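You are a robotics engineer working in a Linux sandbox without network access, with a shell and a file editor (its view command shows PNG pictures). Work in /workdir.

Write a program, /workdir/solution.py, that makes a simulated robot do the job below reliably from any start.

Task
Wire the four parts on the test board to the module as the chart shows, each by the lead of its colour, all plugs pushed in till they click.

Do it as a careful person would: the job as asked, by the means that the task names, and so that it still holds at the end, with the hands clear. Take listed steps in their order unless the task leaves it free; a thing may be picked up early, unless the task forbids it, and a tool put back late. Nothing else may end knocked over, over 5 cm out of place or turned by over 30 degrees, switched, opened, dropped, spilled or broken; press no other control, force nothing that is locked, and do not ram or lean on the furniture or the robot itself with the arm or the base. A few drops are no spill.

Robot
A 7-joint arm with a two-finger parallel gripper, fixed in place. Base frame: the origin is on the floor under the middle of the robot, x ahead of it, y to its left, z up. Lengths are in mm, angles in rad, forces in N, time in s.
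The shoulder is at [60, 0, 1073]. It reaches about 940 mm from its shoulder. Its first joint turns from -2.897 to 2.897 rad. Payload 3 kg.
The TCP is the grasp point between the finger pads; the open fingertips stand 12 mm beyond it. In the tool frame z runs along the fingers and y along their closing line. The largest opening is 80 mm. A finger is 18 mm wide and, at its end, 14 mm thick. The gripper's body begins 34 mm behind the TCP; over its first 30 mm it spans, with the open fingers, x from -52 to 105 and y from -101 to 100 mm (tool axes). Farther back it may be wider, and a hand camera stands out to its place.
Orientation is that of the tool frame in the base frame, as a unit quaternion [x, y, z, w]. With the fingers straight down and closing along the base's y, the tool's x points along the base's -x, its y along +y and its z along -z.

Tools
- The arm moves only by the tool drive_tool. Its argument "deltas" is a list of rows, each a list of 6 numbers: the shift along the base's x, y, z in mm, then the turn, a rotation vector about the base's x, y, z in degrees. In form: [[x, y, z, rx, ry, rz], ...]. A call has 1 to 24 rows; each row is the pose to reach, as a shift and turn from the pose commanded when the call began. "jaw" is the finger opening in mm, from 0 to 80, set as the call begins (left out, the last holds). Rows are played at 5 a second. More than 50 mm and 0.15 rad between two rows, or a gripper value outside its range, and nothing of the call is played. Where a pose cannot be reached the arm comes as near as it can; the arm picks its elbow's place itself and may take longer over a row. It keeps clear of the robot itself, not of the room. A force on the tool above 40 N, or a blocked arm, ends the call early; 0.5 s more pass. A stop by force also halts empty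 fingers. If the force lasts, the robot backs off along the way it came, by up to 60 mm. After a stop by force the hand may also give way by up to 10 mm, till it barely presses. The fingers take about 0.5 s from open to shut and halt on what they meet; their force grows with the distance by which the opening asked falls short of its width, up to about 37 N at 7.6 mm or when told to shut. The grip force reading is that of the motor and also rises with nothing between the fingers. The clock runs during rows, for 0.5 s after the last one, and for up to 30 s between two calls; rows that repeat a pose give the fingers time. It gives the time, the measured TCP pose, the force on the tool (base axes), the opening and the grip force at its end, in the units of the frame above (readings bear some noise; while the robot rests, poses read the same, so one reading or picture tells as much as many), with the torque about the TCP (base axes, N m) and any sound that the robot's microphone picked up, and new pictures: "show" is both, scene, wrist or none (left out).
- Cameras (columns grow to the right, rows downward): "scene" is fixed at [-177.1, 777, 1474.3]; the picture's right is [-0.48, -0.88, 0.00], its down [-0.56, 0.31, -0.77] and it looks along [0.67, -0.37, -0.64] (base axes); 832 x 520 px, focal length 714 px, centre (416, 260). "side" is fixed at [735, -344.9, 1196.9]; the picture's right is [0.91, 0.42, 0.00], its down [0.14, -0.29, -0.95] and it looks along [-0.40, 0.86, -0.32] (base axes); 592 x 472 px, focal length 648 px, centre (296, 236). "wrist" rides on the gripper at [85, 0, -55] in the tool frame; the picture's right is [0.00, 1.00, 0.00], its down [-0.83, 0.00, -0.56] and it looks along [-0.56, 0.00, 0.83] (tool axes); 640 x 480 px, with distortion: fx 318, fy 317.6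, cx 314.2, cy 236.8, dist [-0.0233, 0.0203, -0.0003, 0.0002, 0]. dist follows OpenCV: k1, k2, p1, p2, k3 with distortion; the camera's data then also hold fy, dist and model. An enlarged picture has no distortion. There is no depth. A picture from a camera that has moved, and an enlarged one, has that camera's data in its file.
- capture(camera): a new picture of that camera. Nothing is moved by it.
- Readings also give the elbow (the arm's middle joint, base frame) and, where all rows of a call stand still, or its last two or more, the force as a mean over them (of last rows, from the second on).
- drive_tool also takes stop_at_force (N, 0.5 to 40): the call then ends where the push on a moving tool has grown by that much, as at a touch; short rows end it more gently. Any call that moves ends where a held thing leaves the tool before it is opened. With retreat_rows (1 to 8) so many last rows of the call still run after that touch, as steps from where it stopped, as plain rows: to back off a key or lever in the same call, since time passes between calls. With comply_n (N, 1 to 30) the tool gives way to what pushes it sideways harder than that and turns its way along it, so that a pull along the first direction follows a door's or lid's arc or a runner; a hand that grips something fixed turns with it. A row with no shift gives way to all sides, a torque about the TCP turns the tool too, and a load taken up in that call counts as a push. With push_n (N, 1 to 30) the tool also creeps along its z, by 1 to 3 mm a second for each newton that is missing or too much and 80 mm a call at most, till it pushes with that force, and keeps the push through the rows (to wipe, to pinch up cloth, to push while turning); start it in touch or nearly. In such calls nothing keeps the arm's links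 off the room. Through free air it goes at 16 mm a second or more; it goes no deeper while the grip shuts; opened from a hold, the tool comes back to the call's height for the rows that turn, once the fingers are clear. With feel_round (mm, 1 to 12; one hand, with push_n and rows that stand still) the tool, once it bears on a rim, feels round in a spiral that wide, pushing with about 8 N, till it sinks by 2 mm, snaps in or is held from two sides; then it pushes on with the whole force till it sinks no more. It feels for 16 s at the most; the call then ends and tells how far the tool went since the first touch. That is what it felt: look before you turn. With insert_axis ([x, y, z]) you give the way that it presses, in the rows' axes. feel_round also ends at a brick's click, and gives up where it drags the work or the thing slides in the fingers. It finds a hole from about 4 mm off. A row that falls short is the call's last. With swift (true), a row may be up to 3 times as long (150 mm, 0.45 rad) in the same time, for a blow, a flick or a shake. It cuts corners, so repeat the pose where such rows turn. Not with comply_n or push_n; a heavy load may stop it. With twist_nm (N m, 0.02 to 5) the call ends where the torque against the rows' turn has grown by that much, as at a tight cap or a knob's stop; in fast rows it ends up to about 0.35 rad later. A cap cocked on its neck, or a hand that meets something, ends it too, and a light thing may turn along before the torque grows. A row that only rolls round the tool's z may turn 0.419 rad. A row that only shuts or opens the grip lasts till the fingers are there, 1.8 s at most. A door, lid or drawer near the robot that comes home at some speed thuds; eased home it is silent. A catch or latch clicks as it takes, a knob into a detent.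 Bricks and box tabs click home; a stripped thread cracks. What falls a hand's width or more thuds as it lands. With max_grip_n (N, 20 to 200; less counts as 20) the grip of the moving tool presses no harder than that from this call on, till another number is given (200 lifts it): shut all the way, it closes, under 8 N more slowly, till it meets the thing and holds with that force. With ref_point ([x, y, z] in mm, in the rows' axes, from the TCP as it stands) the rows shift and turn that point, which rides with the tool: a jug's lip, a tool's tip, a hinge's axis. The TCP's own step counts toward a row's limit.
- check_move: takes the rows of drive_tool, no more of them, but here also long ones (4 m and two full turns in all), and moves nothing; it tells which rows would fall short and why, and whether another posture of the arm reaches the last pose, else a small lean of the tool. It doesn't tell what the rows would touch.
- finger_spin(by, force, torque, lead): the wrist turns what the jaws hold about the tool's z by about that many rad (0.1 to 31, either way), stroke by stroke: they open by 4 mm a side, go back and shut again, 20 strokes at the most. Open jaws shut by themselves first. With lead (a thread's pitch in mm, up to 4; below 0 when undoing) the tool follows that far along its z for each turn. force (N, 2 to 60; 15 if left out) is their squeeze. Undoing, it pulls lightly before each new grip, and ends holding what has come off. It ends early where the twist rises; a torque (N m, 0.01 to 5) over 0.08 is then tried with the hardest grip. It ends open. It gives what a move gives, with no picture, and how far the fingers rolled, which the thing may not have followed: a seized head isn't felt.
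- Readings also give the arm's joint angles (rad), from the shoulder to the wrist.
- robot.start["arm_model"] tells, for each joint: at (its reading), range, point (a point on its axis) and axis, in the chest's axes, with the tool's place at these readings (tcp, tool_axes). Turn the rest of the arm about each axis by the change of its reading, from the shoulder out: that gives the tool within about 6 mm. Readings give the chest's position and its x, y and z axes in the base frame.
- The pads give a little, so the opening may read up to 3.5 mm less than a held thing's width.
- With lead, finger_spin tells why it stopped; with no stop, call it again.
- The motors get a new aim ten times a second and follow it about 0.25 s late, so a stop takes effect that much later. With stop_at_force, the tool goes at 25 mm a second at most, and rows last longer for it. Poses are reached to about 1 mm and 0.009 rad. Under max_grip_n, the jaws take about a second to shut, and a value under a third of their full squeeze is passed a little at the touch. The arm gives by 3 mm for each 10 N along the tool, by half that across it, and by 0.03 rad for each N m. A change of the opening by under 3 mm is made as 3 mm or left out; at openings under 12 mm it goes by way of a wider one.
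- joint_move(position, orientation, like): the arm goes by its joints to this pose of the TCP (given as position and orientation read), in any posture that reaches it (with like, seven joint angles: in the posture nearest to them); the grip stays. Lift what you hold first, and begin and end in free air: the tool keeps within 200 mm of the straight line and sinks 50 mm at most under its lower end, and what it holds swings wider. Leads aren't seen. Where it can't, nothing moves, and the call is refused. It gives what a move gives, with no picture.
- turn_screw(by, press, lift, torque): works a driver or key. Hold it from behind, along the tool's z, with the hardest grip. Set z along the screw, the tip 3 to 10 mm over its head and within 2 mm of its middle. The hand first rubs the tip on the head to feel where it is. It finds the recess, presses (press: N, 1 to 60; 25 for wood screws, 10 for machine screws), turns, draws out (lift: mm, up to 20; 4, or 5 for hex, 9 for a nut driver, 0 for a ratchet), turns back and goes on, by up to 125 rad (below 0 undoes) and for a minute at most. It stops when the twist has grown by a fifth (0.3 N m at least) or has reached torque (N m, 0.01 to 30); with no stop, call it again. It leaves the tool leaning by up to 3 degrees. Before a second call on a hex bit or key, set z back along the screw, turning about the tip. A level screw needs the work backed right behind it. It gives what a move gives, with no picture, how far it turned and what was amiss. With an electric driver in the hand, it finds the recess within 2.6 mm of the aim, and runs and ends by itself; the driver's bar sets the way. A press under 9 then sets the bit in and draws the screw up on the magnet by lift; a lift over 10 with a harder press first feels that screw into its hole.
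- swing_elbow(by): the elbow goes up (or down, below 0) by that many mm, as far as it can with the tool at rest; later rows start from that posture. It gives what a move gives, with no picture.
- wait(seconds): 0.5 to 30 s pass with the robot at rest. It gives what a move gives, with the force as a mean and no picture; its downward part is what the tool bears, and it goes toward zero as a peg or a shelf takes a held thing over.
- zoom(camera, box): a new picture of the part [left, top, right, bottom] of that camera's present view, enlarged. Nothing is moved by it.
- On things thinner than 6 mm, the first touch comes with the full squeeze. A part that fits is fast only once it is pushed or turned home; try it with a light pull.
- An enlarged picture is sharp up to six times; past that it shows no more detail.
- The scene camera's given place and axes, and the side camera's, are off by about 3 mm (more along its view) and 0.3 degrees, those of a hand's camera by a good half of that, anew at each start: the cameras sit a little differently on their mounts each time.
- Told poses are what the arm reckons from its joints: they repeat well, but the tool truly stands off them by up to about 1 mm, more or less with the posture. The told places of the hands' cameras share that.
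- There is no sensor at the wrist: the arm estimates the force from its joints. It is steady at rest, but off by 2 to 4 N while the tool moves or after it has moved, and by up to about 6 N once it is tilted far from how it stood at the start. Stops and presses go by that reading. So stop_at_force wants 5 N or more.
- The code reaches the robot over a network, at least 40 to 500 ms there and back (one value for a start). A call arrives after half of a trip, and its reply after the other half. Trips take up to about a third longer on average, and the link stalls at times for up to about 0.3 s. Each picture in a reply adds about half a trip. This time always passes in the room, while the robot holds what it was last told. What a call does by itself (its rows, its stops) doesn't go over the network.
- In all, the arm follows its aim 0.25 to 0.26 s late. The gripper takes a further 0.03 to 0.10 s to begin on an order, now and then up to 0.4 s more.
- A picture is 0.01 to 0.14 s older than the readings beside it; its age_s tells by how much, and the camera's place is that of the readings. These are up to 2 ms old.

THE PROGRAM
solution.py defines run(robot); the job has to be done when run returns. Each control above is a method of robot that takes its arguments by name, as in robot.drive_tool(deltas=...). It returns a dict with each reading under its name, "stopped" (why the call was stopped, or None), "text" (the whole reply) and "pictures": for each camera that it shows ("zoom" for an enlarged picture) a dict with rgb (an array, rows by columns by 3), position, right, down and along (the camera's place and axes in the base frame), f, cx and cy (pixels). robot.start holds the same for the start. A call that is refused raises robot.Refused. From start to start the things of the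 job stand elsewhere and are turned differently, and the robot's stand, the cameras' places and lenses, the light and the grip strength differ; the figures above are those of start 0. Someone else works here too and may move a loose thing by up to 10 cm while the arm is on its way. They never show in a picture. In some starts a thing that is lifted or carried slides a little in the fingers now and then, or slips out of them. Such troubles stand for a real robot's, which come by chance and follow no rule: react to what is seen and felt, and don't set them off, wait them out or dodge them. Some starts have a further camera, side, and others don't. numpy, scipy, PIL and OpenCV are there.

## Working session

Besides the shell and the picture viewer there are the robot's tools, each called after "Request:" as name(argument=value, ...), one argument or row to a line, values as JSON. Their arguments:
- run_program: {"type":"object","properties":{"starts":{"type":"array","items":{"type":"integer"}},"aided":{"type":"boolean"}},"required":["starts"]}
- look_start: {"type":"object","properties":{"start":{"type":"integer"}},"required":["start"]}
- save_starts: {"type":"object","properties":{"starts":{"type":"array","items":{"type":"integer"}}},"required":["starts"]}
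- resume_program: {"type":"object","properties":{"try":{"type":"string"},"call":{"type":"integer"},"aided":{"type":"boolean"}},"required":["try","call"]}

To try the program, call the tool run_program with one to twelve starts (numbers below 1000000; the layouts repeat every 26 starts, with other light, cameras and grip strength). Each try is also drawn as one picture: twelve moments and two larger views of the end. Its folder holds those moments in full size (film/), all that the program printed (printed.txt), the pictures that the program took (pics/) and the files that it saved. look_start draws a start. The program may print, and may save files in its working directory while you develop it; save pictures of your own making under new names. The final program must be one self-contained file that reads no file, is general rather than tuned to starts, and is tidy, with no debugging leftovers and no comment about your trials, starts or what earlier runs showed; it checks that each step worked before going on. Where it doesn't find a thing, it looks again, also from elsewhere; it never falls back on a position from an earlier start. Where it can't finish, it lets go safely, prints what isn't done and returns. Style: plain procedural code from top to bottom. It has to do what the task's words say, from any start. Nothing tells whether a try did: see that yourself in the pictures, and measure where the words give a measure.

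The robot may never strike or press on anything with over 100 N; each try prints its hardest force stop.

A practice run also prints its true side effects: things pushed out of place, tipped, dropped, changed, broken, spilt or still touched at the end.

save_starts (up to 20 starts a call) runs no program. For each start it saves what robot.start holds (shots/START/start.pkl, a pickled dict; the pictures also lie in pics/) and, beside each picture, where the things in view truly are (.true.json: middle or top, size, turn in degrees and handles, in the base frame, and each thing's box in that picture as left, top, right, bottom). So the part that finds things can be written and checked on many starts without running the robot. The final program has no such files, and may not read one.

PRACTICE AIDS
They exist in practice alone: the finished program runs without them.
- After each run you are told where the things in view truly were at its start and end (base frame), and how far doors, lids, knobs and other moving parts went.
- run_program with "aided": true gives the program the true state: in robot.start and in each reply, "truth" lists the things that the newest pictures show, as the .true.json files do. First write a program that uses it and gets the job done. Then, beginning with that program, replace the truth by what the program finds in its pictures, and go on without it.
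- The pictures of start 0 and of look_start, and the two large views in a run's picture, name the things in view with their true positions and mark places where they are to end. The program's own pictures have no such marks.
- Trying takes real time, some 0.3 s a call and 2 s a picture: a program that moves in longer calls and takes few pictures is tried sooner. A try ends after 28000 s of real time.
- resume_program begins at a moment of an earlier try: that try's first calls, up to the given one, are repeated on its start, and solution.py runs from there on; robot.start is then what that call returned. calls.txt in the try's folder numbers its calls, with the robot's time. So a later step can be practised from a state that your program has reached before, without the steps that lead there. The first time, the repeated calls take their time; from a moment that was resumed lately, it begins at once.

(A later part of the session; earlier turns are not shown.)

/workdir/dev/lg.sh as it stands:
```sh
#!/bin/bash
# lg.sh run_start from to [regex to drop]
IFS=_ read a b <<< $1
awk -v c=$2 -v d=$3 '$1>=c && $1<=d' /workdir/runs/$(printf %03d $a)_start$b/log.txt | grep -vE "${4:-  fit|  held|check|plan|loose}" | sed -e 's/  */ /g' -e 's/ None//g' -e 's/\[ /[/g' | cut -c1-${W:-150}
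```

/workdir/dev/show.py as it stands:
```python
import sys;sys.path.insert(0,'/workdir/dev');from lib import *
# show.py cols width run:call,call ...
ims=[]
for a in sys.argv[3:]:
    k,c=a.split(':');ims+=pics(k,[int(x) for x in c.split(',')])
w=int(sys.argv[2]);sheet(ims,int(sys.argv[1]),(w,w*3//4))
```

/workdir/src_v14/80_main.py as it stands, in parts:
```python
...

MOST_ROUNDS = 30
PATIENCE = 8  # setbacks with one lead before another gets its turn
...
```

View /workdir/runs/030_start8/film.png

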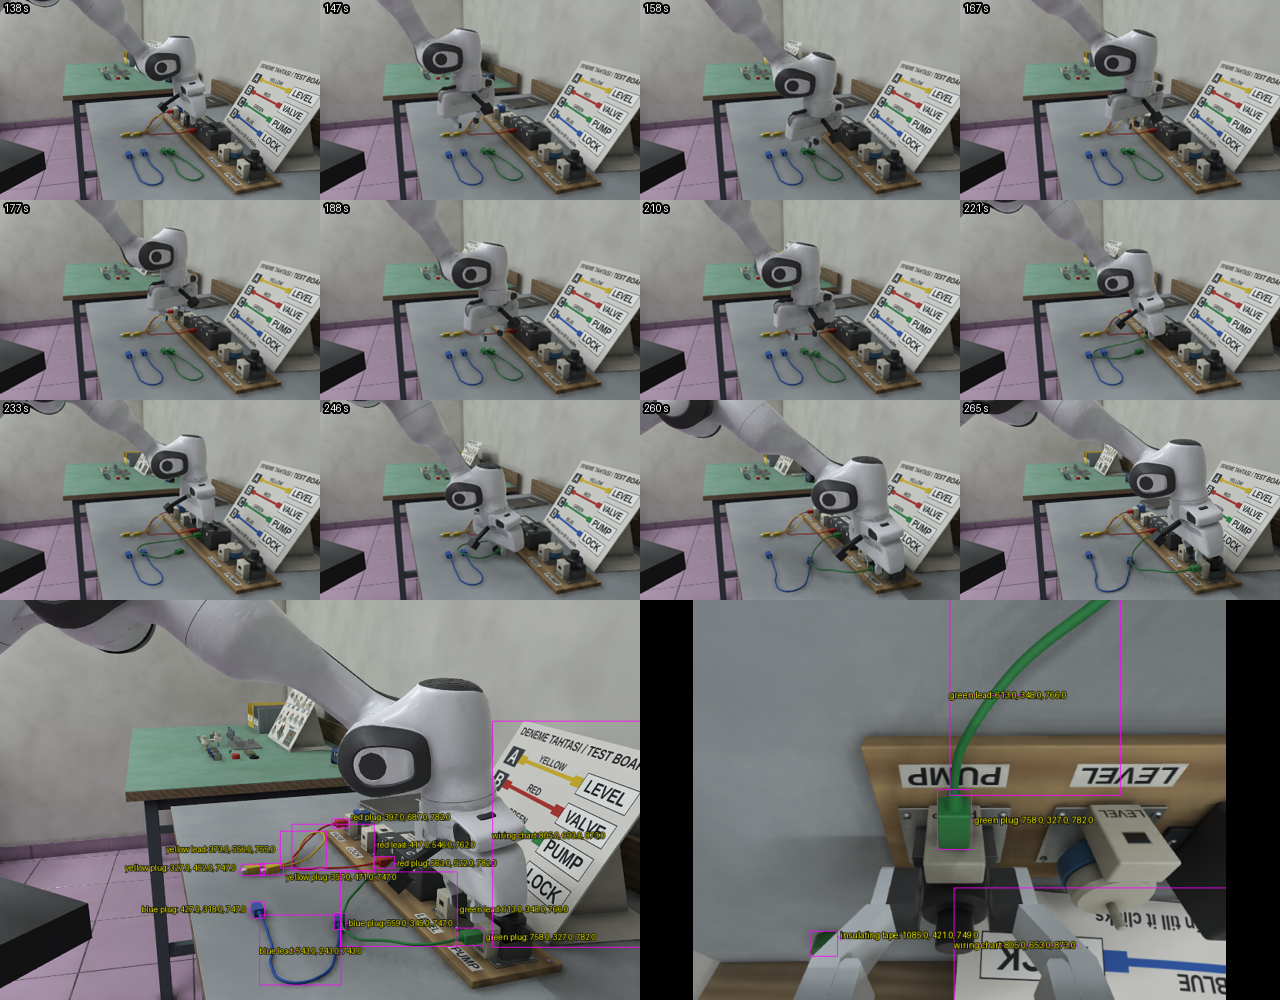

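Request:
resume_program(
  try="021_start2",
  call=96,
)

```text
start 2: the program ran to its end; ended at 272 s after 85 calls; force stops 0; side effects: none; picture: runs/031_start2/film.png
truly, at the start (base frame, mm): red lead middle [387.0, 535.0, 743.0]; red plug middle [483.0, 483.0, 747.0], turned -130.0 degrees; red plug middle [450.0, 445.0, 747.0], turned -132.0 degrees; blue lead middle [481.0, 220.0, 743.0]; blue plug middle [482.0, 329.0, 747.0], turned 13.0 degrees; blue plug middle [433.0, 318.0, 747.0], turned 13.0 degrees; yellow lead middle [299.0, 606.0, 744.0]; yellow plug middle [331.0, 508.0, 747.0], turned -177.0 degrees; yellow plug middle [303.0, 494.0, 747.0], turned -167.0 degrees; green lead middle [623.0, 262.0, 743.0]; green plug middle [598.0, 368.0, 747.0], turned 27.0 degrees; green plug middle [553.0, 346.0, 747.0], turned 27.0 degrees
truly, at the end (base frame, mm): red lead middle [415.0, 560.0, 760.0]; red plug middle [397.0, 687.0, 782.0], turned -44.0 degrees; red plug middle [563.0, 522.0, 782.0], turned -46.0 degrees; blue lead middle [481.0, 475.0, 764.0]; blue plug middle [622.0, 462.0, 782.0], turned -45.0 degrees; blue plug middle [468.0, 617.0, 782.0], turned -45.0 degrees; yellow lead middle [572.0, 421.0, 767.0]; yellow plug middle [533.0, 552.0, 782.0], turned -45.0 degrees; yellow plug middle [687.0, 397.0, 782.0], turned -45.0 degrees; green lead middle [614.0, 349.0, 761.0]; green plug middle [758.0, 327.0, 782.0], turned -45.0 degrees; green plug middle [592.0, 492.0, 782.0], turned -45.0 degrees; wiring chart middle [779.0, 651.0, 873.0], turned -43.0 degrees; notebook middle [435.0, 1015.0, 746.0], turned -37.0 degrees
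these leads are not plugged in at both ends: not checked
```

Request:
resume_program(
  try="021_start8",
  call=27,
)

```text
start 8: the program ran to its end; ended at 184 s after 81 calls; force stops 0; side effects: none; picture: runs/032_start8/film.png
truly, at the start (base frame, mm): red lead middle [313.0, 557.0, 744.0]; red plug middle [420.0, 536.0, 747.0], turned -116.0 degrees; red plug middle [400.0, 490.0, 747.0], turned -114.0 degrees; blue lead middle [523.0, 266.0, 743.0]; blue plug middle [460.0, 355.0, 747.0], turned 48.0 degrees; blue plug middle [427.0, 318.0, 747.0], turned 48.0 degrees; yellow lead middle [290.0, 567.0, 745.0]; yellow plug middle [345.0, 472.0, 747.0], turned -158.0 degrees; yellow plug middle [298.0, 460.0, 747.0], turned -161.0 degrees; green lead middle [613.0, 341.0, 743.0]; green plug middle [562.0, 438.0, 747.0], turned 41.0 degrees; green plug middle [524.0, 405.0, 747.0], turned 41.0 degrees
truly, at the end (base frame, mm): red lead middle [417.0, 545.0, 762.0]; red plug middle [397.0, 687.0, 782.0], turned -44.0 degrees; red plug middle [563.0, 522.0, 782.0], turned -45.0 degrees; blue lead middle [523.0, 266.0, 743.0]; blue plug middle [460.0, 355.0, 747.0], turned 48.0 degrees; blue plug middle [427.0, 318.0, 747.0], turned 48.0 degrees; yellow lead middle [370.0, 555.0, 755.0]; yellow plug middle [357.0, 468.0, 747.0], turned 154.0 degrees; yellow plug middle [326.0, 451.0, 747.0], turned 140.0 degrees; green lead middle [631.0, 347.0, 769.0]; green plug middle [758.0, 327.0, 782.0], turned -45.0 degrees; green plug middle [592.0, 492.0, 782.0], turned 135.0 degrees; wiring chart middle [805.0, 653.0, 873.0], turned -55.0 degrees
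these leads are not plugged in at both ends: blue, yellow
```

```bash
cd /workdir && python3 dev/summ.py 31; python3 dev/summ.py 32; cat dev/summ.py; sed -i 's/^MOST_ROUNDS = 30/MOST_ROUNDS = 50/' src/80_main.py; python3 dev/build.py
```

```text
2: | 6 y c85 P | 29 y | 50 b P | 71 b
8: | 6 g | 27 g | 47 r | 67 r
import sys,glob,re
for d in sorted(glob.glob('/workdir/runs/%03d_*'%int(sys.argv[1])),key=lambda d:int(d.split('start')[1])):
    try:L=open(d+'/log.txt').read().splitlines()
    except: print(d,'no log');continue
    ev=[];n=0
    for l in L:
        m=l.split(None,2)
        if len(m)<3 or not m[0].isdigit(): continue
        c,t,x=m
        if x.startswith('plug '):
            p=[float(v) for v in re.search(r'\[(.*?)\]',x).group(1).split()]
            odd=abs(p[4])>8 or abs(p[5])>8 or p[2]>10
            ev.append('| %s %s%s'%(c,x.split()[1][0],'(%d,%d,%d,%d,%d,%d)'%tuple(p) if odd else ''))
        elif x.startswith("grip "): ev+=["ROLL"]*(int(x.split(" crowd")[0].split()[-1])>1)+["c"+x.split()[-1]]*(" crowd" in x and int(x.split()[-1])>30)
        elif x.startswith('aim '): ev.append('a')
        elif x.startswith('pushed') and 'True' in x: ev.append('OK')
        elif x.startswith('lay down'): ev.append('LAY')
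        elif x.startswith('TROUBLE'): ev.append('T[%s:%s]'%(c,x[8:45]))
        elif x.startswith('ELBOW'): ev.append('ELBOW%s'%c)
        elif x.startswith('POSTURE'): ev.append('P')
        elif x.startswith('EV '): ev.append("NUDGE" if "nudge" in x else x[3:60])
        elif re.match(r'socket -?\d',x):
            p=[float(v) for v in re.search(r'\[(.*?)\]',x).group(1).split()];sh=float(x.split()[-1])
            if abs(p[0])>1 or abs(p[3])>2.5 or sh<.6: ev.append('S%s(%.1f,%.1f,%.2f)'%(x.split()[1][:-3],p[0],p[3],sh))
    print(d.split('start')[1]+':',' '.join(ev).replace(' a OK',''))
1371 lines
```

Request:
run_program(
  starts=[23,34,48,28,27,47,26,29,30,31,32,33],
)

```text
start 23: the program ran to its end; ended at 364 s after 221 calls; force stops 0; side effects: none; picture: runs/033_start23/film.png
truly, at the start (base frame, mm): red lead middle [445.0, 558.0, 748.0]; red plug middle [518.0, 476.0, 747.0], turned -156.0 degrees; red plug middle [472.0, 456.0, 747.0], turned -156.0 degrees; blue lead middle [586.0, 232.0, 743.0]; blue plug middle [507.0, 307.0, 747.0], turned 60.0 degrees; blue plug middle [481.0, 264.0, 747.0], turned 60.0 degrees; yellow lead middle [321.0, 547.0, 743.0]; yellow plug middle [385.0, 459.0, 747.0], turned -157.0 degrees; yellow plug middle [339.0, 439.0, 747.0], turned -157.0 degrees; green lead middle [642.0, 295.0, 743.0]; green plug middle [573.0, 380.0, 747.0], turned 53.0 degrees; green plug middle [542.0, 340.0, 747.0], turned 53.0 degrees
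truly, at the end (base frame, mm): red lead middle [420.0, 563.0, 768.0]; red plug middle [397.0, 687.0, 782.0], turned -45.0 degrees; red plug middle [563.0, 522.0, 782.0], turned 135.0 degrees; blue lead middle [483.0, 472.0, 770.0]; blue plug middle [622.0, 462.0, 782.0], turned -45.0 degrees; blue plug middle [468.0, 617.0, 782.0], turned -45.0 degrees; yellow lead middle [544.0, 413.0, 768.0]; yellow plug middle [533.0, 552.0, 782.0], turned -45.0 degrees; yellow plug middle [687.0, 397.0, 782.0], turned -45.0 degrees; green lead middle [624.0, 348.0, 768.0]; green plug middle [758.0, 327.0, 782.0], turned -45.0 degrees; green plug middle [593.0, 492.0, 782.0], turned 135.0 degrees; wiring chart middle [719.0, 696.0, 873.0], turned -41.0 degrees
Trying again: the fingers did not get down to the plug
Done: all plugs are in their sockets.

start 34: the program ran to its end; ended at 299 s after 205 calls; force stops 0; side effects: none; picture: runs/033_start34/film.png
truly, at the start (base frame, mm): red lead middle [313.0, 557.0, 744.0]; red plug middle [420.0, 536.0, 747.0], turned -116.0 degrees; red plug middle [400.0, 490.0, 747.0], turned -114.0 degrees; blue lead middle [523.0, 266.0, 743.0]; blue plug middle [460.0, 355.0, 747.0], turned 48.0 degrees; blue plug middle [427.0, 318.0, 747.0], turned 48.0 degrees; yellow lead middle [290.0, 567.0, 745.0]; yellow plug middle [345.0, 472.0, 747.0], turned -158.0 degrees; yellow plug middle [298.0, 460.0, 747.0], turned -161.0 degrees; green lead middle [613.0, 341.0, 743.0]; green plug middle [562.0, 438.0, 747.0], turned 41.0 degrees; green plug middle [524.0, 405.0, 747.0], turned 41.0 degrees
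truly, at the end (base frame, mm): red lead middle [458.0, 545.0, 779.0]; red plug middle [398.0, 687.0, 782.0], turned -43.0 degrees; red plug middle [563.0, 522.0, 782.0], turned -45.0 degrees; blue lead middle [496.0, 470.0, 776.0]; blue plug middle [622.0, 462.0, 782.0], turned -45.0 degrees; blue plug middle [468.0, 617.0, 782.0], turned -44.0 degrees; yellow lead middle [559.0, 460.0, 780.0]; yellow plug middle [533.0, 552.0, 782.0], turned -45.0 degrees; yellow plug middle [687.0, 397.0, 782.0], turned -46.0 degrees; green lead middle [628.0, 348.0, 767.0]; green plug middle [758.0, 327.0, 782.0], turned -45.0 degrees; green plug middle [592.0, 492.0, 782.0], turned 135.0 degrees; wiring chart middle [805.0, 653.0, 873.0], turned -55.0 degrees
Done: all plugs are in their sockets.

start 48: the program ran to its end; ended at 328 s after 212 calls; force stops 0; side effects: none; picture: runs/033_start48/film.png
truly, at the start (base frame, mm): red lead middle [374.0, 609.0, 743.0]; red plug middle [463.0, 546.0, 747.0], turned -139.0 degrees; red plug middle [426.0, 512.0, 747.0], turned -139.0 degrees; blue lead middle [537.0, 263.0, 743.0]; blue plug middle [465.0, 344.0, 747.0], turned 54.0 degrees; blue plug middle [436.0, 304.0, 747.0], turned 54.0 degrees; yellow lead middle [341.0, 467.0, 743.0]; yellow plug middle [415.0, 387.0, 747.0], turned -150.0 degrees; yellow plug middle [372.0, 363.0, 747.0], turned -150.0 degrees; green lead middle [613.0, 351.0, 743.0]; green plug middle [533.0, 429.0, 747.0], turned 67.0 degrees; green plug middle [513.0, 382.0, 747.0], turned 67.0 degrees
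truly, at the end (base frame, mm): red lead middle [394.0, 611.0, 764.0]; red plug middle [362.0, 723.0, 782.0], turned -44.0 degrees; red plug middle [527.0, 558.0, 782.0], turned -45.0 degrees; blue lead middle [446.0, 512.0, 762.0]; blue plug middle [587.0, 498.0, 782.0], turned -45.0 degrees; blue plug middle [432.0, 652.0, 782.0], turned -45.0 degrees; yellow lead middle [511.0, 446.0, 763.0]; yellow plug middle [498.0, 587.0, 782.0], turned -44.0 degrees; yellow plug middle [652.0, 433.0, 782.0], turned -45.0 degrees; green lead middle [617.0, 398.0, 766.0]; green plug middle [723.0, 362.0, 782.0], turned -45.0 degrees; green plug middle [557.0, 528.0, 782.0], turned -44.0 degrees; wiring chart middle [758.0, 687.0, 873.0], turned -38.0 degrees
Done: all plugs are in their sockets.

start 28: the program ran to its end; ended at 311 s after 209 calls; force stops 0; side effects: none; picture: runs/033_start28/film.png
truly, at the start (base frame, mm): red lead middle [387.0, 535.0, 743.0]; red plug middle [483.0, 483.0, 747.0], turned -130.0 degrees; red plug middle [450.0, 445.0, 747.0], turned -132.0 degrees; blue lead middle [481.0, 220.0, 743.0]; blue plug middle [482.0, 329.0, 747.0], turned 13.0 degrees; blue plug middle [433.0, 318.0, 747.0], turned 13.0 degrees; yellow lead middle [299.0, 606.0, 744.0]; yellow plug middle [331.0, 508.0, 747.0], turned -177.0 degrees; yellow plug middle [303.0, 494.0, 747.0], turned -167.0 degrees; green lead middle [623.0, 262.0, 743.0]; green plug middle [598.0, 368.0, 747.0], turned 27.0 degrees; green plug middle [553.0, 346.0, 747.0], turned 27.0 degrees
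truly, at the end (base frame, mm): red lead middle [417.0, 545.0, 763.0]; red plug middle [397.0, 687.0, 782.0], turned -44.0 degrees; red plug middle [563.0, 522.0, 782.0], turned -45.0 degrees; blue lead middle [481.0, 476.0, 764.0]; blue plug middle [622.0, 463.0, 782.0], turned -45.0 degrees; blue plug middle [468.0, 617.0, 782.0], turned -45.0 degrees; yellow lead middle [573.0, 421.0, 767.0]; yellow plug middle [533.0, 551.0, 782.0], turned -44.0 degrees; yellow plug middle [687.0, 397.0, 782.0], turned -44.0 degrees; green lead middle [614.0, 348.0, 761.0]; green plug middle [758.0, 327.0, 782.0], turned -45.0 degrees; green plug middle [593.0, 492.0, 782.0], turned -45.0 degrees; wiring chart middle [779.0, 651.0, 873.0], turned -43.0 degrees
Trying again: the fingers did not get down to the plug
Done: all plugs are in their sockets.

start 27: the program ran to its end; ended at 317 s after 199 calls; force stops 0; side effects: none; picture: runs/033_start27/film.png
truly, at the start (base frame, mm): red lead middle [246.0, 537.0, 744.0]; red plug middle [355.0, 537.0, 747.0], turned -104.0 degrees; red plug middle [343.0, 489.0, 747.0], turned -103.0 degrees; blue lead middle [447.0, 274.0, 743.0]; blue plug middle [356.0, 335.0, 747.0], turned 69.0 degrees; blue plug middle [338.0, 288.0, 747.0], turned 69.0 degrees; yellow lead middle [228.0, 517.0, 745.0]; yellow plug middle [295.0, 431.0, 747.0], turned -153.0 degrees; yellow plug middle [251.0, 411.0, 747.0], turned -155.0 degrees; green lead middle [574.0, 327.0, 743.0]; green plug middle [484.0, 392.0, 747.0], turned 75.0 degrees; green plug middle [471.0, 344.0, 747.0], turned 75.0 degrees
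truly, at the end (base frame, mm): red lead middle [348.0, 544.0, 762.0]; red plug middle [326.0, 687.0, 782.0], turned -44.0 degrees; red plug middle [492.0, 522.0, 782.0], turned -45.0 degrees; blue lead middle [412.0, 473.0, 767.0]; blue plug middle [551.0, 462.0, 782.0], turned -45.0 degrees; blue plug middle [397.0, 617.0, 782.0], turned -44.0 degrees; yellow lead middle [505.0, 440.0, 766.0]; yellow plug middle [462.0, 552.0, 782.0], turned -45.0 degrees; yellow plug middle [616.0, 398.0, 782.0], turned -46.0 degrees; green lead middle [558.0, 352.0, 770.0]; green plug middle [687.0, 327.0, 782.0], turned -46.0 degrees; green plug middle [522.0, 492.0, 782.0], turned 135.0 degrees; wiring chart middle [737.0, 645.0, 873.0], turned -55.0 degrees
Done: all plugs are in their sockets.

start 47: the program ran to its end; ended at 311 s after 206 calls; force stops 1, the hardest at 40 N; side effects: none; picture: runs/033_start47/film.png
truly, at the start (base frame, mm): red lead middle [236.0, 561.0, 744.0]; red plug middle [338.0, 518.0, 747.0], turned -124.0 degrees; red plug middle [307.0, 478.0, 747.0], turned -127.0 degrees; blue lead middle [296.0, 221.0, 743.0]; blue plug middle [289.0, 330.0, 747.0], turned 16.0 degrees; blue plug middle [241.0, 316.0, 747.0], turned 16.0 degrees; yellow lead middle [203.0, 495.0, 744.0]; yellow plug middle [280.0, 419.0, 747.0], turned -146.0 degrees; yellow plug middle [239.0, 392.0, 747.0], turned -148.0 degrees; green lead middle [407.0, 337.0, 743.0]; green plug middle [396.0, 446.0, 747.0], turned 19.0 degrees; green plug middle [349.0, 429.0, 747.0], turned 19.0 degrees
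truly, at the end (base frame, mm): red lead middle [295.0, 542.0, 770.0]; red plug middle [256.0, 687.0, 782.0], turned -44.0 degrees; red plug middle [421.0, 522.0, 782.0], turned -45.0 degrees; blue lead middle [338.0, 474.0, 776.0]; blue plug middle [481.0, 463.0, 782.0], turned -45.0 degrees; blue plug middle [327.0, 617.0, 782.0], turned -45.0 degrees; yellow lead middle [396.0, 443.0, 774.0]; yellow plug middle [392.0, 551.0, 782.0], turned -45.0 degrees; yellow plug middle [546.0, 397.0, 782.0], turned -46.0 degrees; green lead middle [470.0, 349.0, 762.0]; green plug middle [615.0, 327.0, 782.0], turned -49.0 degrees; green plug middle [451.0, 492.0, 782.0], turned -44.0 degrees; wiring chart middle [597.0, 746.0, 873.0], turned -48.0 degrees
Trying again: the fingers did not get down to the plug
Done: all plugs are in their sockets.

start 26: the program ran to its end; ended at 281 s after 194 calls; force stops 0; side effects: none; picture: runs/033_start26/film.png
truly, at the start (base frame, mm): red lead middle [307.0, 546.0, 744.0]; red plug middle [411.0, 511.0, 747.0], turned -122.0 degrees; red plug middle [384.0, 469.0, 747.0], turned -122.0 degrees; blue lead middle [472.0, 282.0, 744.0]; blue plug middle [377.0, 335.0, 747.0], turned 71.0 degrees; blue plug middle [364.0, 288.0, 747.0], turned 74.0 degrees; yellow lead middle [243.0, 509.0, 744.0]; yellow plug middle [317.0, 429.0, 747.0], turned -152.0 degrees; yellow plug middle [274.0, 404.0, 747.0], turned -150.0 degrees; green lead middle [532.0, 302.0, 743.0]; green plug middle [490.0, 402.0, 747.0], turned 35.0 degrees; green plug middle [449.0, 372.0, 747.0], turned 38.0 degrees
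truly, at the end (base frame, mm): red lead middle [312.0, 579.0, 763.0]; red plug middle [291.0, 723.0, 782.0], turned -45.0 degrees; red plug middle [457.0, 557.0, 782.0], turned -45.0 degrees; blue lead middle [427.0, 508.0, 781.0]; blue plug middle [516.0, 498.0, 782.0], turned -45.0 degrees; blue plug middle [362.0, 652.0, 782.0], turned -43.0 degrees; yellow lead middle [438.0, 457.0, 761.0]; yellow plug middle [427.0, 587.0, 782.0], turned -45.0 degrees; yellow plug middle [581.0, 433.0, 782.0], turned -46.0 degrees; green lead middle [523.0, 415.0, 777.0]; green plug middle [652.0, 362.0, 782.0], turned -46.0 degrees; green plug middle [487.0, 527.0, 782.0], turned 135.0 degrees; wiring chart middle [593.0, 806.0, 873.0], turned -37.0 degrees
Done: all plugs are in their sockets.

start 29: the program ran to its end; ended at 314 s after 193 calls; force stops 0; side effects: none; picture: runs/033_start29/film.png
truly, at the start (base frame, mm): red lead middle [386.0, 554.0, 743.0]; red plug middle [488.0, 515.0, 747.0], turned -124.0 degrees; red plug middle [460.0, 474.0, 747.0], turned -124.0 degrees; blue lead middle [586.0, 169.0, 743.0]; blue plug middle [539.0, 267.0, 747.0], turned 39.0 degrees; blue plug middle [500.0, 236.0, 747.0], turned 39.0 degrees; yellow lead middle [337.0, 427.0, 743.0]; yellow plug middle [431.0, 371.0, 747.0], turned -134.0 degrees; yellow plug middle [396.0, 335.0, 747.0], turned -134.0 degrees; green lead middle [652.0, 292.0, 743.0]; green plug middle [599.0, 387.0, 747.0], turned 43.0 degrees; green plug middle [562.0, 353.0, 747.0], turned 43.0 degrees
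truly, at the end (base frame, mm): red lead middle [453.0, 510.0, 761.0]; red plug middle [433.0, 652.0, 782.0], turned -45.0 degrees; red plug middle [598.0, 487.0, 782.0], turned -45.0 degrees; blue lead middle [519.0, 438.0, 765.0]; blue plug middle [658.0, 427.0, 782.0], turned -45.0 degrees; blue plug middle [503.0, 581.0, 782.0], turned -44.0 degrees; yellow lead middle [580.0, 375.0, 766.0]; yellow plug middle [568.0, 516.0, 782.0], turned -45.0 degrees; yellow plug middle [722.0, 362.0, 782.0], turned -45.0 degrees; green lead middle [662.0, 313.0, 767.0]; green plug middle [793.0, 292.0, 782.0], turned -47.0 degrees; green plug middle [628.0, 457.0, 782.0], turned 135.0 degrees; wiring chart middle [763.0, 719.0, 873.0], turned -42.0 degrees
Done: all plugs are in their sockets.

start 30: the program ran to its end; ended at 284 s after 198 calls; force stops 0; side effects: none; picture: runs/033_start30/film.png
truly, at the start (base frame, mm): red lead middle [347.0, 544.0, 744.0]; red plug middle [433.0, 477.0, 747.0], turned -141.0 degrees; red plug middle [394.0, 445.0, 747.0], turned -142.0 degrees; blue lead middle [569.0, 180.0, 743.0]; blue plug middle [492.0, 257.0, 747.0], turned 58.0 degrees; blue plug middle [466.0, 215.0, 747.0], turned 58.0 degrees; yellow lead middle [363.0, 461.0, 743.0]; yellow plug middle [445.0, 389.0, 747.0], turned -147.0 degrees; yellow plug middle [404.0, 360.0, 747.0], turned -145.0 degrees; green lead middle [603.0, 280.0, 743.0]; green plug middle [534.0, 364.0, 747.0], turned 53.0 degrees; green plug middle [504.0, 324.0, 747.0], turned 53.0 degrees
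truly, at the end (base frame, mm): red lead middle [384.0, 526.0, 767.0]; red plug middle [362.0, 652.0, 782.0], turned -44.0 degrees; red plug middle [528.0, 486.0, 782.0], turned 135.0 degrees; blue lead middle [446.0, 440.0, 765.0]; blue plug middle [587.0, 427.0, 782.0], turned -45.0 degrees; blue plug middle [433.0, 581.0, 782.0], turned -45.0 degrees; yellow lead middle [510.0, 377.0, 764.0]; yellow plug middle [498.0, 516.0, 782.0], turned -45.0 degrees; yellow plug middle [652.0, 362.0, 782.0], turned -45.0 degrees; green lead middle [606.0, 318.0, 766.0]; green plug middle [723.0, 291.0, 782.0], turned -45.0 degrees; green plug middle [557.0, 457.0, 782.0], turned -45.0 degrees; wiring chart middle [714.0, 711.0, 873.0], turned -44.0 degrees
Done: all plugs are in their sockets.

start 31: the program ran to its end; ended at 281 s after 194 calls; force stops 0; side effects: none; picture: runs/033_start31/film.png
truly, at the start (base frame, mm): red lead middle [355.0, 525.0, 743.0]; red plug middle [448.0, 469.0, 747.0], turned -135.0 degrees; red plug middle [413.0, 433.0, 747.0], turned -135.0 degrees; blue lead middle [458.0, 197.0, 743.0]; blue plug middle [417.0, 297.0, 747.0], turned 35.0 degrees; blue plug middle [376.0, 269.0, 747.0], turned 35.0 degrees; yellow lead middle [236.0, 464.0, 743.0]; yellow plug middle [335.0, 417.0, 747.0], turned -129.0 degrees; yellow plug middle [303.0, 378.0, 747.0], turned -129.0 degrees; green lead middle [563.0, 314.0, 743.0]; green plug middle [515.0, 412.0, 747.0], turned 40.0 degrees; green plug middle [476.0, 380.0, 747.0], turned 40.0 degrees
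truly, at the end (base frame, mm): red lead middle [346.0, 558.0, 767.0]; red plug middle [327.0, 687.0, 782.0], turned -44.0 degrees; red plug middle [492.0, 522.0, 782.0], turned 135.0 degrees; blue lead middle [412.0, 473.0, 770.0]; blue plug middle [551.0, 462.0, 782.0], turned -45.0 degrees; blue plug middle [397.0, 617.0, 782.0], turned -45.0 degrees; yellow lead middle [472.0, 413.0, 768.0]; yellow plug middle [462.0, 552.0, 782.0], turned -45.0 degrees; yellow plug middle [616.0, 398.0, 782.0], turned -47.0 degrees; green lead middle [553.0, 348.0, 768.0]; green plug middle [687.0, 327.0, 782.0], turned -46.0 degrees; green plug middle [522.0, 492.0, 782.0], turned 135.0 degrees; wiring chart middle [694.0, 714.0, 873.0], turned -48.0 degrees
Done: all plugs are in their sockets.

start 32: the program ran to its end; ended at 342 s after 197 calls; force stops 0; side effects: none; picture: runs/033_start32/film.png
truly, at the start (base frame, mm): red lead middle [340.0, 559.0, 743.0]; red plug middle [431.0, 498.0, 747.0], turned -137.0 degrees; red plug middle [394.0, 464.0, 747.0], turned -137.0 degrees; blue lead middle [586.0, 168.0, 743.0]; blue plug middle [504.0, 239.0, 747.0], turned 62.0 degrees; blue plug middle [480.0, 196.0, 747.0], turned 62.0 degrees; yellow lead middle [338.0, 420.0, 743.0]; yellow plug middle [407.0, 336.0, 747.0], turned -154.0 degrees; yellow plug middle [363.0, 314.0, 747.0], turned -154.0 degrees; green lead middle [610.0, 282.0, 743.0]; green plug middle [549.0, 373.0, 747.0], turned 47.0 degrees; green plug middle [515.0, 336.0, 747.0], turned 47.0 degrees
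truly, at the end (base frame, mm): red lead middle [382.0, 516.0, 769.0]; red plug middle [362.0, 652.0, 782.0], turned -44.0 degrees; red plug middle [527.0, 486.0, 782.0], turned 134.0 degrees; blue lead middle [447.0, 438.0, 769.0]; blue plug middle [587.0, 427.0, 782.0], turned -45.0 degrees; blue plug middle [432.0, 581.0, 782.0], turned -45.0 degrees; yellow lead middle [508.0, 377.0, 771.0]; yellow plug middle [498.0, 516.0, 782.0], turned -45.0 degrees; yellow plug middle [652.0, 362.0, 782.0], turned -45.0 degrees; green lead middle [590.0, 313.0, 767.0]; green plug middle [722.0, 292.0, 782.0], turned -46.0 degrees; green plug middle [557.0, 456.0, 782.0], turned 136.0 degrees; wiring chart middle [736.0, 597.0, 873.0], turned -45.0 degrees
Done: all plugs are in their sockets.

start 33: the program ran to its end; ended at 294 s after 194 calls; force stops 0; side effects: none; picture: runs/033_start33/film.png
truly, at the start (base frame, mm): red lead middle [322.0, 600.0, 743.0]; red plug middle [416.0, 544.0, 747.0], turned -134.0 degrees; red plug middle [382.0, 508.0, 747.0], turned -134.0 degrees; blue lead middle [434.0, 256.0, 743.0]; blue plug middle [437.0, 364.0, 747.0], turned 11.0 degrees; blue plug middle [388.0, 355.0, 747.0], turned 11.0 degrees; yellow lead middle [267.0, 506.0, 743.0]; yellow plug middle [351.0, 437.0, 747.0], turned -143.0 degrees; yellow plug middle [311.0, 407.0, 747.0], turned -143.0 degrees; green lead middle [573.0, 388.0, 743.0]; green plug middle [514.0, 480.0, 747.0], turned 46.0 degrees; green plug middle [479.0, 444.0, 747.0], turned 46.0 degrees
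truly, at the end (base frame, mm): red lead middle [346.0, 623.0, 768.0]; red plug middle [326.0, 758.0, 782.0], turned -44.0 degrees; red plug middle [492.0, 593.0, 782.0], turned 135.0 degrees; blue lead middle [412.0, 544.0, 769.0]; blue plug middle [551.0, 533.0, 782.0], turned -44.0 degrees; blue plug middle [397.0, 688.0, 782.0], turned -45.0 degrees; yellow lead middle [472.0, 483.0, 770.0]; yellow plug middle [462.0, 623.0, 782.0], turned -45.0 degrees; yellow plug middle [616.0, 468.0, 782.0], turned -45.0 degrees; green lead middle [553.0, 420.0, 768.0]; green plug middle [686.0, 398.0, 782.0], turned -48.0 degrees; green plug middle [522.0, 563.0, 782.0], turned 135.0 degrees; wiring chart middle [743.0, 738.0, 873.0], turned -51.0 degrees
Done: all plugs are in their sockets.
```

```bash
cd /workdir; python3 dev/summ.py 33; grep -n "40\|stopped" runs/033_start47/log.txt | grep "stopped" | cut -c1-220
```

```text
23: | 20 r | 40 r | 60 g | 80 g c192 T[86:the fingers did not get down to the p] | 93 g NUDGE | 107 g P | 129 y | 149 y P | 170 b | 190 b S-255(1.1,-0.3,0.85) S-155(1.1,-0.2,0.84) S-21(1.1,0.3,0.85) S63(1.2,-0.0,0.80) S155(1.2,0.2,0.85) S255(1.2,0.1,0.85)
26: | 20 r | 41 r | 61 g | 81 g(-157,-104,6,96,0,-89) ROLL | 102 y | 122 y | 142 b | 162 b
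27: | 20 r | 40 r | 60 g | 80 g P | 102 y P | 125 y P | 147 b P | 168 b
28: | 20 g | 40 g | 60 r | 80 r(-156,48,8,-103,0,-81) ROLL | 101 y c328 T[108:the fingers did not get down to the p] | 115 y | 137 y | 158 b | 178 b
29: | 20 r | 40 r | 60 g | 81 g | 101 b | 121 b P | 142 y | 162 y
30: | 24 r | 44 r | 65 g | 86 g | 106 y | 127 y | 147 b | 167 b
31: | 20 g | 40 g P | 61 r | 82 r | 102 y | 122 y | 142 b P | 163 b
32: | 20 r | 40 r | 61 g | 82 g | 102 b P | 124 b P | 146 y | 166 y
33: | 20 g | 40 g | 60 r | 81 r P | 102 b | 122 b P | 143 y | 163 y S-255(0.1,-2.9,0.84)
34: | 20 g | 40 g | 60 r | 80 r | 100 b | 120 b P | 150 y | 173 y
47: | 20 r | 40 r(-136,71,9,-88,2,-89) ROLL T[46:the fingers did not get down to the p] | 53 r(-136,71,7,-88,1,89) ROLL | 74 g | 94 g | 114 y | 134 y | 154 b P | 175 b S-255(-0.1,-4.0,0.84)
48: | 20 r | 40 r | 60 g a LAY | 78 g(-73,-291,10,3,0,-35) c139 | 99 g P | 120 b | 140 b P | 161 y | 181 y
24: 21  29.1    check {'stopped': None, 'every row is in reach': ''}
54: 41  60.5    check {'stopped': None, 'every row is in reach': ''}
56: 42  60.5    check {'stopped': None, 'every row is in reach': ''}
61: 45  66.8    play 11 {} -> [-123.1   74.8   24.8  -88.3   -0.2  -18.5] F [ 1.9 -0.1  1. ] gap 20.00 stopped in row 3: the force on the tool passed its limit at 40 N (the  None 
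75: 54  79.3    check {'stopped': None, 'every row is in reach': ''}
107: 75 113.0    check {'stopped': None, 'every row is in reach': ''}
135: 95 143.4    check {'stopped': None, 'every row is in reach': ''}
162:115 173.9    check {'stopped': None, 'every row is in reach': ''}
189:135 205.6    check {'stopped': None, 'every row is in reach': ''}
215:155 235.7    check {'stopped': None, 'every row is in reach': ''}
242:176 268.4    check {'stopped': None, 'every row is in reach': ''}
```

```bash
cd /workdir && W=260 dev/lg.sh 33_47 38 60; echo; W=220 dev/lg.sh 33_48 58 98 "  fit|check|plan|loose"; python3 dev/show.py 3 420 33_47:39,40,52,53 33_48:60,67
```

```text
 39 60.5 play 4 {'jaw': 60.0} -> [-135.7 73. 67.2 -90. 0. 0. ] F [1.1 -0.4 -0.1] gap 60.00 
 40 60.5 plug red [-136. 71.5 9.4 -88.4 2.9 -89.8] for 21.00
 42 60.5 grip [-139. 74.4 18.8 -88.4 0. -19. ] 20.00 [3. 0. -10. 0. 0. 0.] 10 crowd 0
 43 63.4 play 4 {'jaw': 20.0} -> [-114.7 74.9 53.6 -88.2 0. -19.1] F [-0.1 -1.2 0.9] gap 20.00 
 44 65.7 play 8 {'stop_at_force': 9} -> [-122.7 74.4 27.3 -88.2 0. -19.1] F [1.7 0.6 1.8] gap 20.00 
 45 66.8 play 11 {} -> [-123.1 74.8 24.8 -88.3 -0.2 -18.5] F [1.9 -0.1 1. ] gap 20.00 stopped in row 3: the force on the tool passed its limit at 40 N (the 
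 46 68.1 play 3 {} -> [-109.6 75.4 65.9 -88.2 0.2 -19.2] F [1.5 -1.3 0.2] gap 20.00 
 46 68.1 TROUBLE the fingers did not get down to the plug
 47 69.5 play 3 {} -> [-109.5 75.2 105.9 -88.2 0.2 -19.2] F [1.8 -0.4 -0.3] gap 20.00 
 48 73.0 play 14 {'jaw': 80.0} -> [-119.6 0.1 300.7 0.1 20.2 0.1] F [0.8 -0.5 -0.7] gap 80.00 
 50 77.3 play 14 {'jaw': 60.0} -> [-190.4 14.2 107.2 -90.1 0. -0.3] F [1.6 1.1 0.6] gap 60.00 
 52 79.3 play 5 {'jaw': 60.0} -> [-135.4 72.5 67.3 -90. 0. -0.3] F [1.4 1.1 0.6] gap 60.00 
 53 79.3 plug red [-136.1 71.5 7.7 -88.1 1.1 89.4] for 21.00
 54 79.3 grip [-133.3 74.6 18.8 -88.1 0. 19. ] 20.00 [3. 0. -10. 0. 0. 0.] 10 crowd 4
 55 82.1 play 4 {'jaw': 20.0} -> [-157.6 73.7 54. -88. 0.2 19.1] F [0.6 0.6 -0.3] gap 20.00 
 56 84.6 play 9 {'stop_at_force': 9} -> [-149. 74.2 27.6 -88. 0.1 19. ] F [0.8 1.1 1. ] gap 20.00 
 57 87.5 play 11 {} -> [-131.9 74.6 20.6 -88. 0.2 19.3] F [1.5 0.9 3.3] gap 20.60 
 58 89.0 play 3 {'jaw': 0.0} -> [-132.8 74.8 19. -88. -0. 18.8] F [0.1 1.5 2.6] gap 15.40 
 59 90.9 play 6 {} -> [-143.7 73.9 74.9 -88.3 0. 0. ] F [0.8 0.8 -0.9] gap 15.40 
 60 94.6 play 15 {} -> [-42.5 20.6 51.6 -0.3 -0.1 -0.1] F [0.8 0.7 0.5] gap 15.40 

 59 91.8 play 4 {'jaw': 60.0} -> [-98.6 -76.5 67.4 112.5 0.1 -0.1] F [0.5 -1.5 -0.1] gap 59.70 
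 60 91.8 plug green [-99.5 -75. 7.4 112.3 1.3 -0.1] for -255.00
 62 91.8 grip [-100.4 -78.3 17.2 112.3 1.3 -12.1] 21.86 [3. 0. -10. 0. 0. 0.] 1 crowd 0
 63 94.8 play 3 {'jaw': 21.86} -> [-106.1 -79.9 44.5 112.4 1.5 -11.8] F [1.1 -0.6 -1. ] gap 21.40 
 64 97.0 play 8 {'stop_at_force': 9} -> [-100.6 -78.2 17.3 112.4 1.1 -12. ] F [0.7 -1.4 0.9] gap 21.40 
 65 98.7 play 3 {'jaw': 0.0} -> [-100.5 -77.9 18.1 112.4 1.2 -12.1] F [0.1 -0.5 2.6] gap 15.20 
 66 100.3 play 5 {} -> [-106. -80.1 75.1 112. 0.1 0.1] F [0.6 -0.6 0.8] gap 15.20 
 67 104.6 play 18 {} -> [-42.1 -254.9 51.6 0. 0.1 -0.2] F [3. -0.5 0.3] gap 15.20 
 68 104.6 held [3. 0. -10. 0. 0. 0.] -> [4.2 0.1 -9.8 0.3 -9.6 -1. ] 0.75
 68 104.6 held [3. 0. -10. 0. -13. 0.] -> [4.6 -0. -10.1 0.8 -9.6 -0.5] 0.62
 68 104.6 held [3. 0. -10. 0. -26. 0.] -> [4.5 -0. -10.1 0.8 -9.6 -0.5] 0.64
 68 104.6 held [3. 0. -10. 0. 13. 0.] -> [3.7 -0. -8.8 0.7 -3.4 -0.9] 0.93
 68 104.6 aim [3.7 -0. -8.8 0.7 -3.4 -0.9] socket [0. -0.1 -0.1]
 68 104.6 lay down at [-80. -295. 17.6 0. 0. 0. ]
 69 107.3 play 7 {} -> [-79.7 -294.7 33.3 0. 0. -0.1] F [2.9 -0.4 1.8] gap 15.20 
 70 109.0 play 5 {'stop_at_force': 9} -> [-79.5 -294.7 19.3 0. -0.1 -0. ] F [2.2 2.8 3.8] gap 15.20 
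 71 111.3 play 3 {'jaw': 25.0} -> [-79.3 -294.6 20.1 0. 0. -0.1] F [2. -2.1 -0.8] gap 25.00 
 72 112.8 play 4 {} -> [-79.4 -294.6 58.9 0. 0. -0.1] F [1.2 -0.6 -1.2] gap 25.00 
 73 115.9 play 12 {'jaw': 80.0} -> [-119.9 -0.3 299.2 -0.3 19.8 -0.1] F [1.1 -2.7 -1. ] gap 80.00 
 75 120.4 play 12 {'jaw': 60.0} -> [-19.4 -347.5 106.9 0. 0.2 0.1] F [1.3 0.1 -1. ] gap 60.10 
 77 122.9 play 4 {'jaw': 60.0} -> [-77.7 -294.3 65.8 0. 0.2 0.1] F [1.5 0.1 -0.1] gap 60.10 
 78 122.9 plug green [-73.4 -291.1 10.7 3. 0.8 -35.4] for -255.00
 80 122.9 grip [-77.9 -290. 20.6 8.8 -7.3 -8.7] 22.31 [3. 0. -10.5 0. 10. 0. ] 1 crowd 139
 81 129.5 play 3 {'jaw': 22.31} -> [-82.4 -286.8 47.9 9. -7.1 -8.6] F [1.1 -1.2 -0.6] gap 21.80 
 82 131.8 play 8 {'stop_at_force': 9} -> [-78.3 -289.7 21.4 9. -7.4 -8.7] F [0.2 0.4 2.5] gap 21.80 
 83 133.3 play 3 {'jaw': 0.0} -> [-78.4 -289.8 21.1 9. -7.6 -8.6] F [1.8 0.7 2. ] gap 14.80 
 84 135.0 play 5 {} -> [-82.4 -286.8 74.2 8.6 0. 0. ] F [1.8 -0.6 -1.5] gap 14.80 
 85 136.6 play 5 {} -> [-44.4 -255.4 52. 0.2 -9.8 0. ] F [0.9 1.6 -1. ] gap 14.80 
 86 136.6 held [3. 0. -10.5 0. 10. 0. ] -> [4.5 -0.2 -13.2 0.1 6.9 -1.5] 0.90
 86 136.6 aim [4.5 -0.2 -13.2 0.1 6.9 -1.5] socket [0. -0. -0.1]
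 87 138.0 play 2 {} -> [-32. -255.3 55. -0.4 -7. 1.2] F [1.1 -0.6 -0.9] gap 14.80 
 88 140.1 play 7 {} -> [-25.2 -255.4 54.8 -0.5 -7. 1.7] F [-5.9 0.1 1.7] gap 14.80 
 88 140.1 pushed: short 6.14 push 6.93 off [-0.2 0.3 -0.2 -0.1 0.1] clicked False
 89 141.6 play 4 {} -> [-22.9 -255.4 54.9 -0.4 -6.7 1.8] F [-10.4 0.9 2.7] gap 14.80 
 89 141.6 pushed: short 3.88 push 11.46 off [-0.2 0.4 -0. 0.2 0.3] clicked False
 90 143.1 play 4 {} -> [-18.4 -255.4 54.7 -0.5 -6.9 1.8] F [-9.7 -0.1 3.3] gap 14.80 snap 
 90 143.1 pushed: short -0.64 push 10.75 off [-0.2 0.2 -0.2 0. 0.2] clicked True
 91 144.1 play 2 {} -> [-18.4 -255.4 54.8 -0.3 -6.9 1.7] F [-0.4 -1.5 -0.5] gap 14.80 
 92 145.6 play 3 {'jaw': 25.0} -> [-18.4 -255.4 54.7 -0.3 -6.9 1.7] F [0.2 -1.5 -0.5] gap 25.00 
 93 146.9 play 3 {} -> [-23.3 -256.3 94. -0.4 -6.9 1.6] F [1.4 -1.6 -1.9] gap 25.00 
 94 149.8 play 11 {'jaw': 80.0} -> [-119.9 -0.4 300.2 0.2 19.7 0.2] F [0.3 0.3 -0.5] gap 80.00 
 96 154.9 play 19 {'jaw': 60.0} -> [-217.7 -83.7 107.1 127.7 0.2 -0.4] F [0.9 0.2 -3. ] gap 60.10 
 98 156.6 play 4 {'jaw': 60.0} -> [-138.6 -96.5 67. 127.5 0.1 -0.1] F [2.5 -2. -0.1] gap 60.10 
```

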